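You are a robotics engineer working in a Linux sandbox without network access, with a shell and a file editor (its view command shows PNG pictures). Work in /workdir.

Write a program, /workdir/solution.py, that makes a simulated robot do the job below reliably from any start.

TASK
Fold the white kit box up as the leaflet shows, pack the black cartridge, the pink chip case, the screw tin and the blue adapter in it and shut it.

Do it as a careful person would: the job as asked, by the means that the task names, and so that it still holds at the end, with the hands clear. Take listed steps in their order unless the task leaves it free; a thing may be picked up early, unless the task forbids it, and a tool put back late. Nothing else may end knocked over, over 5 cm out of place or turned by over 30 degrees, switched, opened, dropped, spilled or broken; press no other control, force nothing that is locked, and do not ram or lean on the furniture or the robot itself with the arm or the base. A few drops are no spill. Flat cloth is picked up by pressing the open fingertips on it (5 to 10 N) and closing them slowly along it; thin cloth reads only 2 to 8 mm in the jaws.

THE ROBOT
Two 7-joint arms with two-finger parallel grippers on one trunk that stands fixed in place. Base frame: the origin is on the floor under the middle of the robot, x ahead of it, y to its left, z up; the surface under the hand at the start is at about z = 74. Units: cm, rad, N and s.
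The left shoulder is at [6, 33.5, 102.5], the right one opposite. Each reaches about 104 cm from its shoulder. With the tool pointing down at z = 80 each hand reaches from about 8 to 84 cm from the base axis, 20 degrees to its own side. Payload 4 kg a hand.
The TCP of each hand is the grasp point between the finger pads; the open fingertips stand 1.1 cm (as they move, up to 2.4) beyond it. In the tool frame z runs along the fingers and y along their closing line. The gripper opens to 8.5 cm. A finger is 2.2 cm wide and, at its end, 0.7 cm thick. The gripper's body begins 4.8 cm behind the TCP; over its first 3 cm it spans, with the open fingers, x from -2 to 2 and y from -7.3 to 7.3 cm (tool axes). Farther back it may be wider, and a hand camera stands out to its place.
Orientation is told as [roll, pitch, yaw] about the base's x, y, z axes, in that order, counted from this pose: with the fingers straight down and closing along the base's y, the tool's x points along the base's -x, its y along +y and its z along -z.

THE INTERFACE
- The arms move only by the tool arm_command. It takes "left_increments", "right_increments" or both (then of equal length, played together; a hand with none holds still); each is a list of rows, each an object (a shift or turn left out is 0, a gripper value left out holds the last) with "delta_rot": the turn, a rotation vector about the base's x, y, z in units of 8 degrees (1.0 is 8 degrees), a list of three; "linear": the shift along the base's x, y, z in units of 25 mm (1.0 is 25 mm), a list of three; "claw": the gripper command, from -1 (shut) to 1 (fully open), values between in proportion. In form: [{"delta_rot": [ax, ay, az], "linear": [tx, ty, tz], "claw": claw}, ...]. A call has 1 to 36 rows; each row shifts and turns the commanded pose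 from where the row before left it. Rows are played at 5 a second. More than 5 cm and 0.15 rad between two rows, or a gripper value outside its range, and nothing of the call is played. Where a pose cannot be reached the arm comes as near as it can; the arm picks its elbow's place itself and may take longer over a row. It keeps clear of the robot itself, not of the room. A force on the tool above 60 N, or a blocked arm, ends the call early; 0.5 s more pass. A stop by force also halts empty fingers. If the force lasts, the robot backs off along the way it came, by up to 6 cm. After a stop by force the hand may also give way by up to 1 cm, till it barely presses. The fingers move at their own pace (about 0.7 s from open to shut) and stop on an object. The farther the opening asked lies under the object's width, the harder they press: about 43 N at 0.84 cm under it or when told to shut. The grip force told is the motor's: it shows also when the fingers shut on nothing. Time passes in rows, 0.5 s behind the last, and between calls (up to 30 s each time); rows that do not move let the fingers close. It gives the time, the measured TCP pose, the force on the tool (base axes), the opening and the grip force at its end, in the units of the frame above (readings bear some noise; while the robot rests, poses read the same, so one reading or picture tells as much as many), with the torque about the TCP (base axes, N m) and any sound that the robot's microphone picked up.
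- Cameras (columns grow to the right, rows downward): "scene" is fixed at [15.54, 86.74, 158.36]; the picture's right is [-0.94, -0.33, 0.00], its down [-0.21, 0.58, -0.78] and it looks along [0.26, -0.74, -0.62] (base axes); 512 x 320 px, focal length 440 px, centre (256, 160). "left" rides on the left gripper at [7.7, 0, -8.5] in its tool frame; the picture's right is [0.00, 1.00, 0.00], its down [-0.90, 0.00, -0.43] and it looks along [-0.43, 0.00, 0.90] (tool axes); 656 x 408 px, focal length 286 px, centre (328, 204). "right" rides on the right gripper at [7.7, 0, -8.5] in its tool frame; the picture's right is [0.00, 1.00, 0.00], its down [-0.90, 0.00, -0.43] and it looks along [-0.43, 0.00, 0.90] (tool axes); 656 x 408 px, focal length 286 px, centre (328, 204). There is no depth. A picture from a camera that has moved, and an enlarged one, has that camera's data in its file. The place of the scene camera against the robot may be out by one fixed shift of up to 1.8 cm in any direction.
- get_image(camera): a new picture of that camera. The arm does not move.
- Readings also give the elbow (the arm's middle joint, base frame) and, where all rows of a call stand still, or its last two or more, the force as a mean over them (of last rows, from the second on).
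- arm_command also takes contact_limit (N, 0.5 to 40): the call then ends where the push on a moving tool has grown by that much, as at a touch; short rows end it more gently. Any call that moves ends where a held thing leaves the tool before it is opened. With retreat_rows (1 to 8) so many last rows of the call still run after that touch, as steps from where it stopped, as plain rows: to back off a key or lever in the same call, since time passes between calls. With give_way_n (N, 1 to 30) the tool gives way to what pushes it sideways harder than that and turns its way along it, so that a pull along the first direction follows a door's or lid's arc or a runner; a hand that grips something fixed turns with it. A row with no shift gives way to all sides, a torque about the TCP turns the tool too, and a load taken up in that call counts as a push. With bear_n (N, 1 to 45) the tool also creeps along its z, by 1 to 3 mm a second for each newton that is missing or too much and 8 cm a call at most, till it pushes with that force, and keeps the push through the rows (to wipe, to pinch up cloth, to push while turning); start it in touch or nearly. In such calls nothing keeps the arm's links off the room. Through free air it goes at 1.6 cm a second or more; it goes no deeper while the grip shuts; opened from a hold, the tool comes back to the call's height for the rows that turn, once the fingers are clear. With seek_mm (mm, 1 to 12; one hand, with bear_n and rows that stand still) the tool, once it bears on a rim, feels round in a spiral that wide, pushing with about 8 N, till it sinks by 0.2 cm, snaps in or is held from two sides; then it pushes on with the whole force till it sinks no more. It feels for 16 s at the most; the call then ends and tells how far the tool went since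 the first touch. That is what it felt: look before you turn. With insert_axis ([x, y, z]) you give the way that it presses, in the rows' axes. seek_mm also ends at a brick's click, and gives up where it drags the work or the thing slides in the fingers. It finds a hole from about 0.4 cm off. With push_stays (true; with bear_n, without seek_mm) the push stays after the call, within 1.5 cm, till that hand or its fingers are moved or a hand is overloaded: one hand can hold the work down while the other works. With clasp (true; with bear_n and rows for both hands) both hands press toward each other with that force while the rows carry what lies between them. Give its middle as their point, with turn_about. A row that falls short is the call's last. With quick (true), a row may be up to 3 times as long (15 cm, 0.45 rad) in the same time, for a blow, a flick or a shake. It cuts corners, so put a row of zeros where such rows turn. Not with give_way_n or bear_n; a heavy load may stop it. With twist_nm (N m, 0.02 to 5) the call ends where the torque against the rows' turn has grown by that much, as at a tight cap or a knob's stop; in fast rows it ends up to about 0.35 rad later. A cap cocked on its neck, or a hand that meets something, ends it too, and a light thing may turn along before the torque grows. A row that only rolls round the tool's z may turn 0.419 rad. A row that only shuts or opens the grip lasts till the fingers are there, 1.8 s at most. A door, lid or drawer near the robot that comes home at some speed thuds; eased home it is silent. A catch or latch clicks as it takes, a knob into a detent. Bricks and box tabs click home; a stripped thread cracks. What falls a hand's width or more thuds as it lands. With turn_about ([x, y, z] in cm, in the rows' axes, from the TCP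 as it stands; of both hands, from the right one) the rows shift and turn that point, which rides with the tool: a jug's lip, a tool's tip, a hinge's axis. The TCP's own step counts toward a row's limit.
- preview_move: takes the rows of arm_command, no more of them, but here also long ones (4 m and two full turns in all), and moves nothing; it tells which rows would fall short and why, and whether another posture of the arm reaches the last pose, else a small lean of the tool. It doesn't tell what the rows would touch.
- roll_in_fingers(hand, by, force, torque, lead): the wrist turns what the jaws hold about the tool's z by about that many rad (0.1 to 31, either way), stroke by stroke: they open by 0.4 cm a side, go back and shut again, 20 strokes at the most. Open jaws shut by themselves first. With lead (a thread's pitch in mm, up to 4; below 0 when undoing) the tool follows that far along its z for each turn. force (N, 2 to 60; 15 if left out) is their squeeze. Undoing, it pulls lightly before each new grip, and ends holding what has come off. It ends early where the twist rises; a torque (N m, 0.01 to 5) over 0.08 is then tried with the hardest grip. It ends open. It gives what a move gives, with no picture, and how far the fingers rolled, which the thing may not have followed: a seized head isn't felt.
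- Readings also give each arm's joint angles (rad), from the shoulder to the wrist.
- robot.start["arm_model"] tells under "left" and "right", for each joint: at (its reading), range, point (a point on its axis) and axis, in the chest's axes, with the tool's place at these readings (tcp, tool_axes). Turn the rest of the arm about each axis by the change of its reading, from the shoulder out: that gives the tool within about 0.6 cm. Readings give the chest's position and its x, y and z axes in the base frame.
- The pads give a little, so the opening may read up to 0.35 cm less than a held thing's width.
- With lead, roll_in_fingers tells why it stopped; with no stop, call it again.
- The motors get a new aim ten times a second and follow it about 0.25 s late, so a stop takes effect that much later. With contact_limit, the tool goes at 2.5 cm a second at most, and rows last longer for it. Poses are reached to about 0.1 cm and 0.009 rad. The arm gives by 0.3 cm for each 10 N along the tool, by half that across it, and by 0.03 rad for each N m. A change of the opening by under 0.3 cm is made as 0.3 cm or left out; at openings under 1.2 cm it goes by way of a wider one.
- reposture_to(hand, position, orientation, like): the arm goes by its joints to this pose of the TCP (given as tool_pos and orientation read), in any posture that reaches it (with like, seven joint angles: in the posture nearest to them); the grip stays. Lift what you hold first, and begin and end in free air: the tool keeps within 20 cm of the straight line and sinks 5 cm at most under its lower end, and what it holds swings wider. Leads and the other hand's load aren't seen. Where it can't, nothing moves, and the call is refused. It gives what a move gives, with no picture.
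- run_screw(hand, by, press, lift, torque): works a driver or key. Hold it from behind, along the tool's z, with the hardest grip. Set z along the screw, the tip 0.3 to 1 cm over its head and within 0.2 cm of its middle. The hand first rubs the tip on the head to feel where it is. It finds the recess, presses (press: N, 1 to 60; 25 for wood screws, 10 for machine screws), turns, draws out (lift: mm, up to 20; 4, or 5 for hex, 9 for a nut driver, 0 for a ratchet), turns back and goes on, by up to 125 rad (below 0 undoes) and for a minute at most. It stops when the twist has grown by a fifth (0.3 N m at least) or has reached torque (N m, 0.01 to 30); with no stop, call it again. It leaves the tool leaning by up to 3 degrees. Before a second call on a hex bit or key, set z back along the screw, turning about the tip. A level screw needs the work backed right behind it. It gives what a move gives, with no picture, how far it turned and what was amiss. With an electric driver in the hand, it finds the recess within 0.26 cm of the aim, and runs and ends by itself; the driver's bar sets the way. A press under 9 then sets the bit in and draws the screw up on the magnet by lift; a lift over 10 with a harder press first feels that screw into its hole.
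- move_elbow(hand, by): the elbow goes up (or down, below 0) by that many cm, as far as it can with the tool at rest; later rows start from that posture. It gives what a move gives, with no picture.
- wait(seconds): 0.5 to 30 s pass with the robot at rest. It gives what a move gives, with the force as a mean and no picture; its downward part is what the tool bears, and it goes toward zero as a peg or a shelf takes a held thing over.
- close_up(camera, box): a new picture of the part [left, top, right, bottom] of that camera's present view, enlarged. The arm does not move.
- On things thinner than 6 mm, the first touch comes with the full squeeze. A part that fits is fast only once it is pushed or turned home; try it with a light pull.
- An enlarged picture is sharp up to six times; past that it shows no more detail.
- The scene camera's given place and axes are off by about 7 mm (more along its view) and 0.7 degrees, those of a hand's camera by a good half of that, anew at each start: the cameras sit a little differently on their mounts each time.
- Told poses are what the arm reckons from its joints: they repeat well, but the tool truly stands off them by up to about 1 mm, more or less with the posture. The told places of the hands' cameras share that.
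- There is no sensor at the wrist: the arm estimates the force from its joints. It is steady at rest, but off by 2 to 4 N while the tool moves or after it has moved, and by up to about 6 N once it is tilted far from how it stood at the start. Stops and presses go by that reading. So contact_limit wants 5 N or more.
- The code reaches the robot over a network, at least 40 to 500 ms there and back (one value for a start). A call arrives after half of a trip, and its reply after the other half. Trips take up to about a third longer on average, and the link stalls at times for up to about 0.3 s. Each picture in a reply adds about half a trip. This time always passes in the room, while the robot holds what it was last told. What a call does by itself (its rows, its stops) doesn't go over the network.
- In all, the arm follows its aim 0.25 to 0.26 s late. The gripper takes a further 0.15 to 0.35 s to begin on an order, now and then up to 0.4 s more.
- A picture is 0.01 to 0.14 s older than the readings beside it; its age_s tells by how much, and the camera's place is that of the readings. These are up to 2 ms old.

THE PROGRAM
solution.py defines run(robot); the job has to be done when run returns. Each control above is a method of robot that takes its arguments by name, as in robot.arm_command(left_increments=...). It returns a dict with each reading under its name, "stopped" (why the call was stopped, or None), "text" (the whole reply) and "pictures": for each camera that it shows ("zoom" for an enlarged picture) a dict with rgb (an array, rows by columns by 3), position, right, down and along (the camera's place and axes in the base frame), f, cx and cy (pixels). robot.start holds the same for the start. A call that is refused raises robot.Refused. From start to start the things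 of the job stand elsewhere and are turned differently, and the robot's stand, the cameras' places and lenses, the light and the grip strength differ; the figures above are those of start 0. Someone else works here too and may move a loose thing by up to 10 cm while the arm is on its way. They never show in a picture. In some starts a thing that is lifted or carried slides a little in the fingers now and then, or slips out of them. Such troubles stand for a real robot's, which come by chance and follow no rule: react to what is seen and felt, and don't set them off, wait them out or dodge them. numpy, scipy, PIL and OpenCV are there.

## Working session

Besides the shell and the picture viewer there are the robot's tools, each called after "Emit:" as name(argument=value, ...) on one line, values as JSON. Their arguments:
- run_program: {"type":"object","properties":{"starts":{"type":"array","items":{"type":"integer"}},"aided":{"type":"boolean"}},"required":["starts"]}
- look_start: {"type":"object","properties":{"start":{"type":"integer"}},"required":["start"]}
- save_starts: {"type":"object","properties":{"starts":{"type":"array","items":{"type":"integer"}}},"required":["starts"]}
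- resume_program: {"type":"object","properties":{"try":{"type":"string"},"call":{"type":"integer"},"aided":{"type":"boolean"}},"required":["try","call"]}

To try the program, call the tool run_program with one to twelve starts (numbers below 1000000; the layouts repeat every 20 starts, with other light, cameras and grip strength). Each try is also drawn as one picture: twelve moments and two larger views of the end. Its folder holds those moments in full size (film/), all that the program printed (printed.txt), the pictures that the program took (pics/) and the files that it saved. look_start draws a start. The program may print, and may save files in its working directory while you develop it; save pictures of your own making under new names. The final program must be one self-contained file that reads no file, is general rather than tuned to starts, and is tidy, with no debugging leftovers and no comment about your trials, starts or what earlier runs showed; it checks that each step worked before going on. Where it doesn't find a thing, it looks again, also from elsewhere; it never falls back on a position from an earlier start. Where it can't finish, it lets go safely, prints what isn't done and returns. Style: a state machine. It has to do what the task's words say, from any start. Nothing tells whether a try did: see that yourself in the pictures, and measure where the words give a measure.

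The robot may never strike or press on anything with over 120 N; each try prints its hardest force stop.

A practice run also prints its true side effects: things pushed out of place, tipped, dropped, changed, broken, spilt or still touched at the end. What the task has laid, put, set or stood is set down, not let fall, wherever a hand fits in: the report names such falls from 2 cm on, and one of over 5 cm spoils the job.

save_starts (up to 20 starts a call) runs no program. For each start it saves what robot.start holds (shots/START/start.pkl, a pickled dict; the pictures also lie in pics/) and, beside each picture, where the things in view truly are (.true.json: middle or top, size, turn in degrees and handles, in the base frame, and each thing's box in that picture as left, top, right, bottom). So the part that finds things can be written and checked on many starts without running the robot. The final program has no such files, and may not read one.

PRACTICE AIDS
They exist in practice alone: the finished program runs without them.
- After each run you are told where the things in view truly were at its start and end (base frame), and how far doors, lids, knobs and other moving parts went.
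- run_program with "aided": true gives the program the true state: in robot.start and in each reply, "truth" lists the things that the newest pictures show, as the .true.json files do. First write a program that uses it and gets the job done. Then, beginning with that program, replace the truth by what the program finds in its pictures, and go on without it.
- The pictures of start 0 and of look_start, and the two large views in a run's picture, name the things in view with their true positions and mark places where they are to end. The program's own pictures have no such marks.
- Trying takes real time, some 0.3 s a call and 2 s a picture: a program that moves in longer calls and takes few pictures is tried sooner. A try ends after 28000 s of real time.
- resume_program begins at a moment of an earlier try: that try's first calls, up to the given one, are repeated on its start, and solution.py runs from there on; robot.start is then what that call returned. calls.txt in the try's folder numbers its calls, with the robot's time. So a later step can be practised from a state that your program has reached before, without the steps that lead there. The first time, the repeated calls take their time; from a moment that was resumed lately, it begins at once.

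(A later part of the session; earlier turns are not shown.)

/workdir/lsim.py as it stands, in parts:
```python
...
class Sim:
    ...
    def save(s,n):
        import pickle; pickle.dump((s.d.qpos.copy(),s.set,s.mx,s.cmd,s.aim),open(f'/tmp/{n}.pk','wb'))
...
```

View /tmp/in.png

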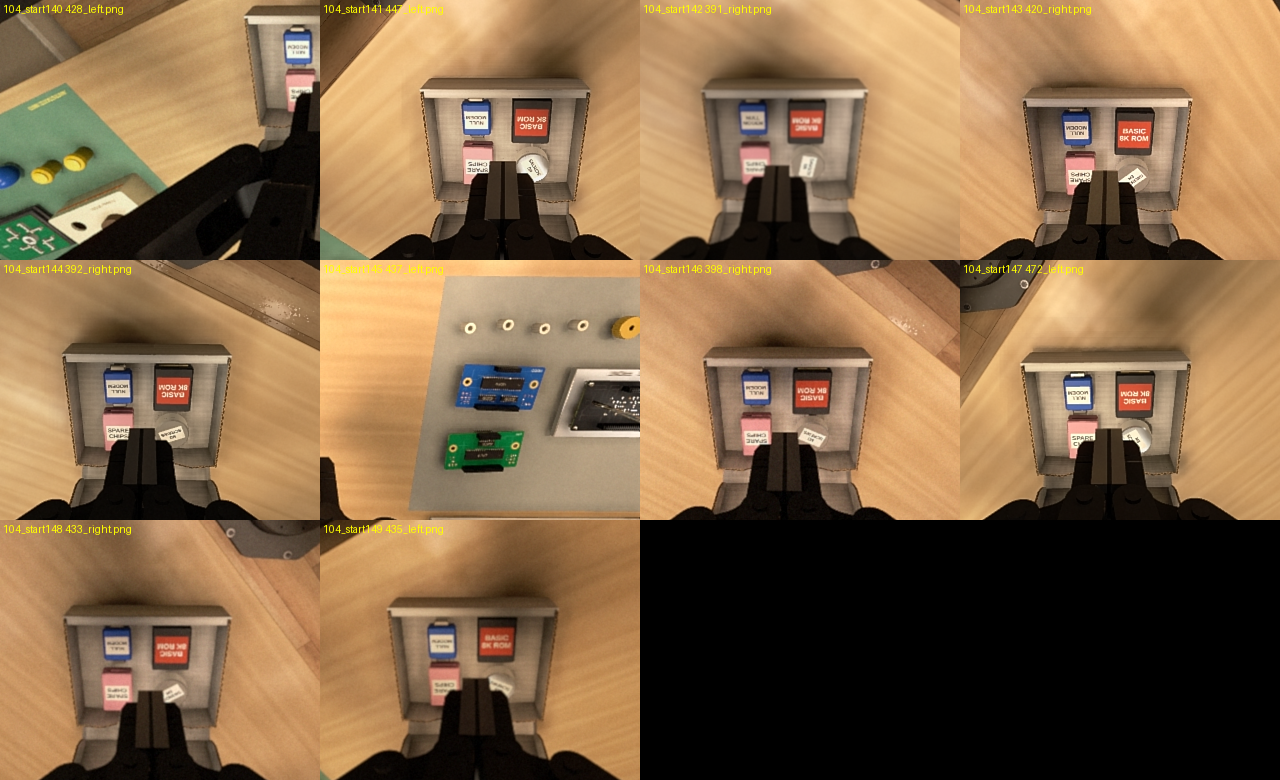

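View /workdir/runs/104_start145/film.png

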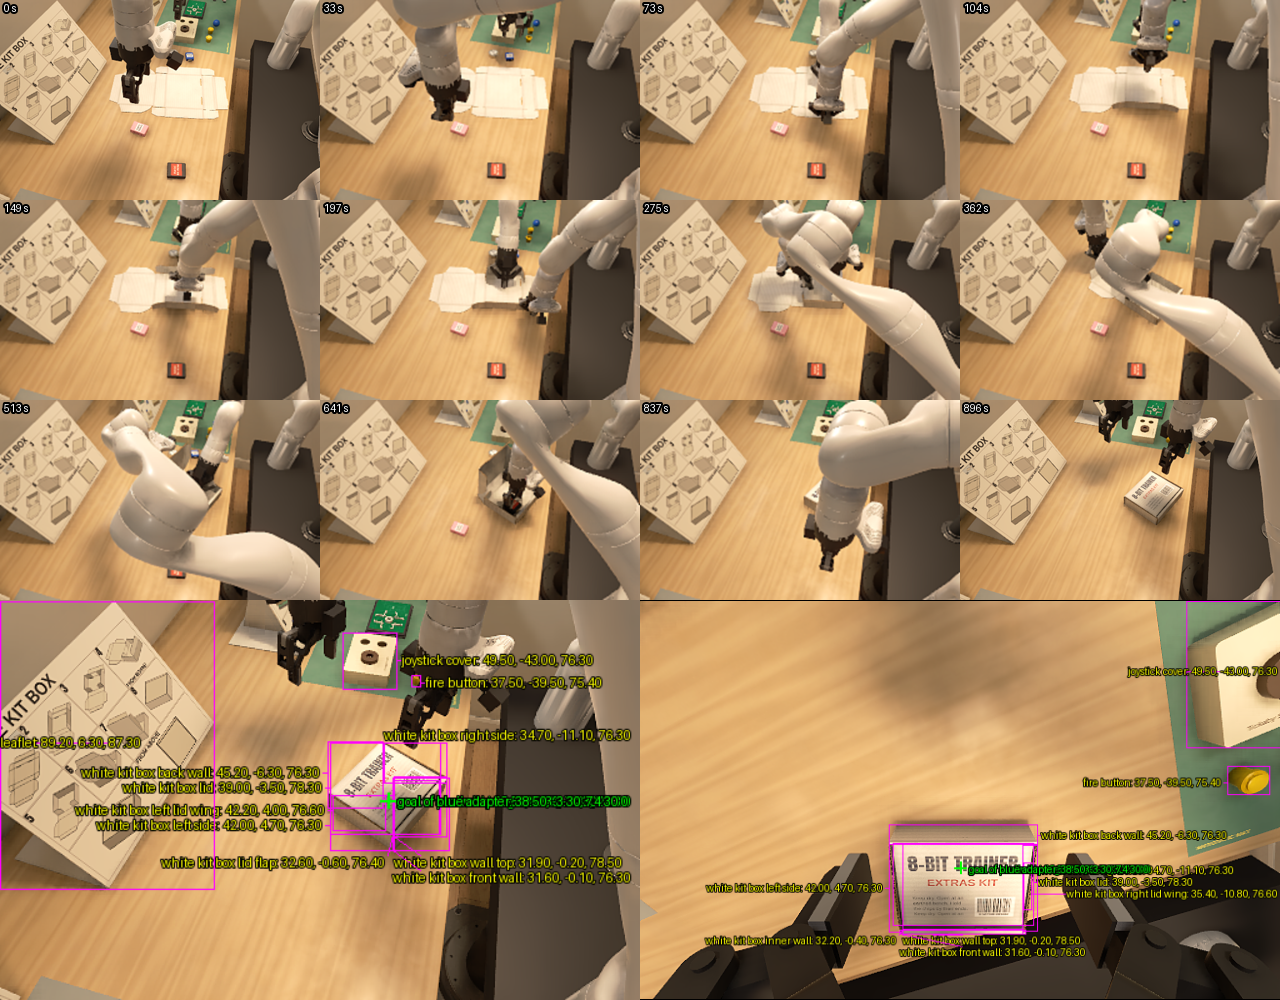

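```bash
cd /workdir && cat v/inside.py; python3 - <<'E'
from PIL import Image, ImageDraw
import glob,os
rows=[]
for s,lo,hi in ((140,405,436),(145,385,425)):
    fs=sorted(f for f in glob.glob(f'runs/104_start{s}/pics/*.png') if lo<=int(os.path.basename(f).split('_')[0])<=hi)
    print(s,[os.path.basename(f) for f in fs])
    rows.append(fs)
W,H=328,204
n=sum((len(r)+4)//5 for r in rows)
im=Image.new('RGB',(5*W,n*H)); y=0
for r in rows:
    for i,f in enumerate(r):
        t=Image.open(f).resize((W,H)); ImageDraw.Draw(t).text((2,2),f[5:17]+' '+os.path.basename(f),fill='yellow')
        im.paste(t,(i%5*W,(y+i//5)*H))
    y+=(len(r)+4)//5
im.save('/tmp/in2.png')
E
```

```text
import sys, glob, json, os, re
import numpy as np
from PIL import Image, ImageDraw
runs=sorted(glob.glob(sys.argv[1]))
tiles=[]
for r in runs:
    ps=sorted(glob.glob(r+'/pics/*_left.png')+glob.glob(r+'/pics/*_right.png'))
    # pairs of the last looks: ..., look_back, approach, brace, rolled, tucked, end
    pick=ps[-12:-6]
    best=None
    for p in pick[2:]:
        im=np.array(Image.open(p).convert('RGB')).astype(float)
        blue=((im[...,2]>im[...,0]*1.4)&(im[...,2]>60))
        red=((im[...,0]>im[...,1]*2.2)&(im[...,0]>90))
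        sc=min(blue.sum(),red.sum())
        if best is None or sc>best[0]:
            ys,xs=np.nonzero(blue|red); best=(sc,p,np.median(xs) if len(xs) else 328,np.median(ys) if len(ys) else 204)
    _,p,cx,cy=best
    cx=int(np.clip(cx,160,656-160)); cy=int(np.clip(cy,130,408-130))
    t=Image.open(p).convert('RGB').crop((cx-160,cy-130,cx+160,cy+130))
    ImageDraw.Draw(t).text((3,3),os.path.basename(r)+' '+os.path.basename(p),fill=(255,255,0))
    tiles.append(t)
W=4; H=(len(tiles)+W-1)//W
m=Image.new('RGB',(320*W,260*H))
for i,t in enumerate(tiles): m.paste(t,(320*(i%W),260*(i//W)))
m.save(sys.argv[2])
140 ['405_right.png', '407_left.png', '408_right.png', '411_right.png', '414_left.png', '415_right.png', '416_right.png', '418_left.png', '419_right.png', '424_left.png', '425_right.png', '428_left.png', '429_right.png', '433_left.png', '434_right.png']
145 ['385_left.png', '386_right.png', '389_left.png', '390_right.png', '393_right.png', '396_left.png', '397_right.png', '398_right.png', '400_left.png', '401_right.png', '406_left.png', '407_right.png', '409_left.png', '410_right.png', '415_left.png', '416_right.png', '423_left.png', '424_right.png']
```

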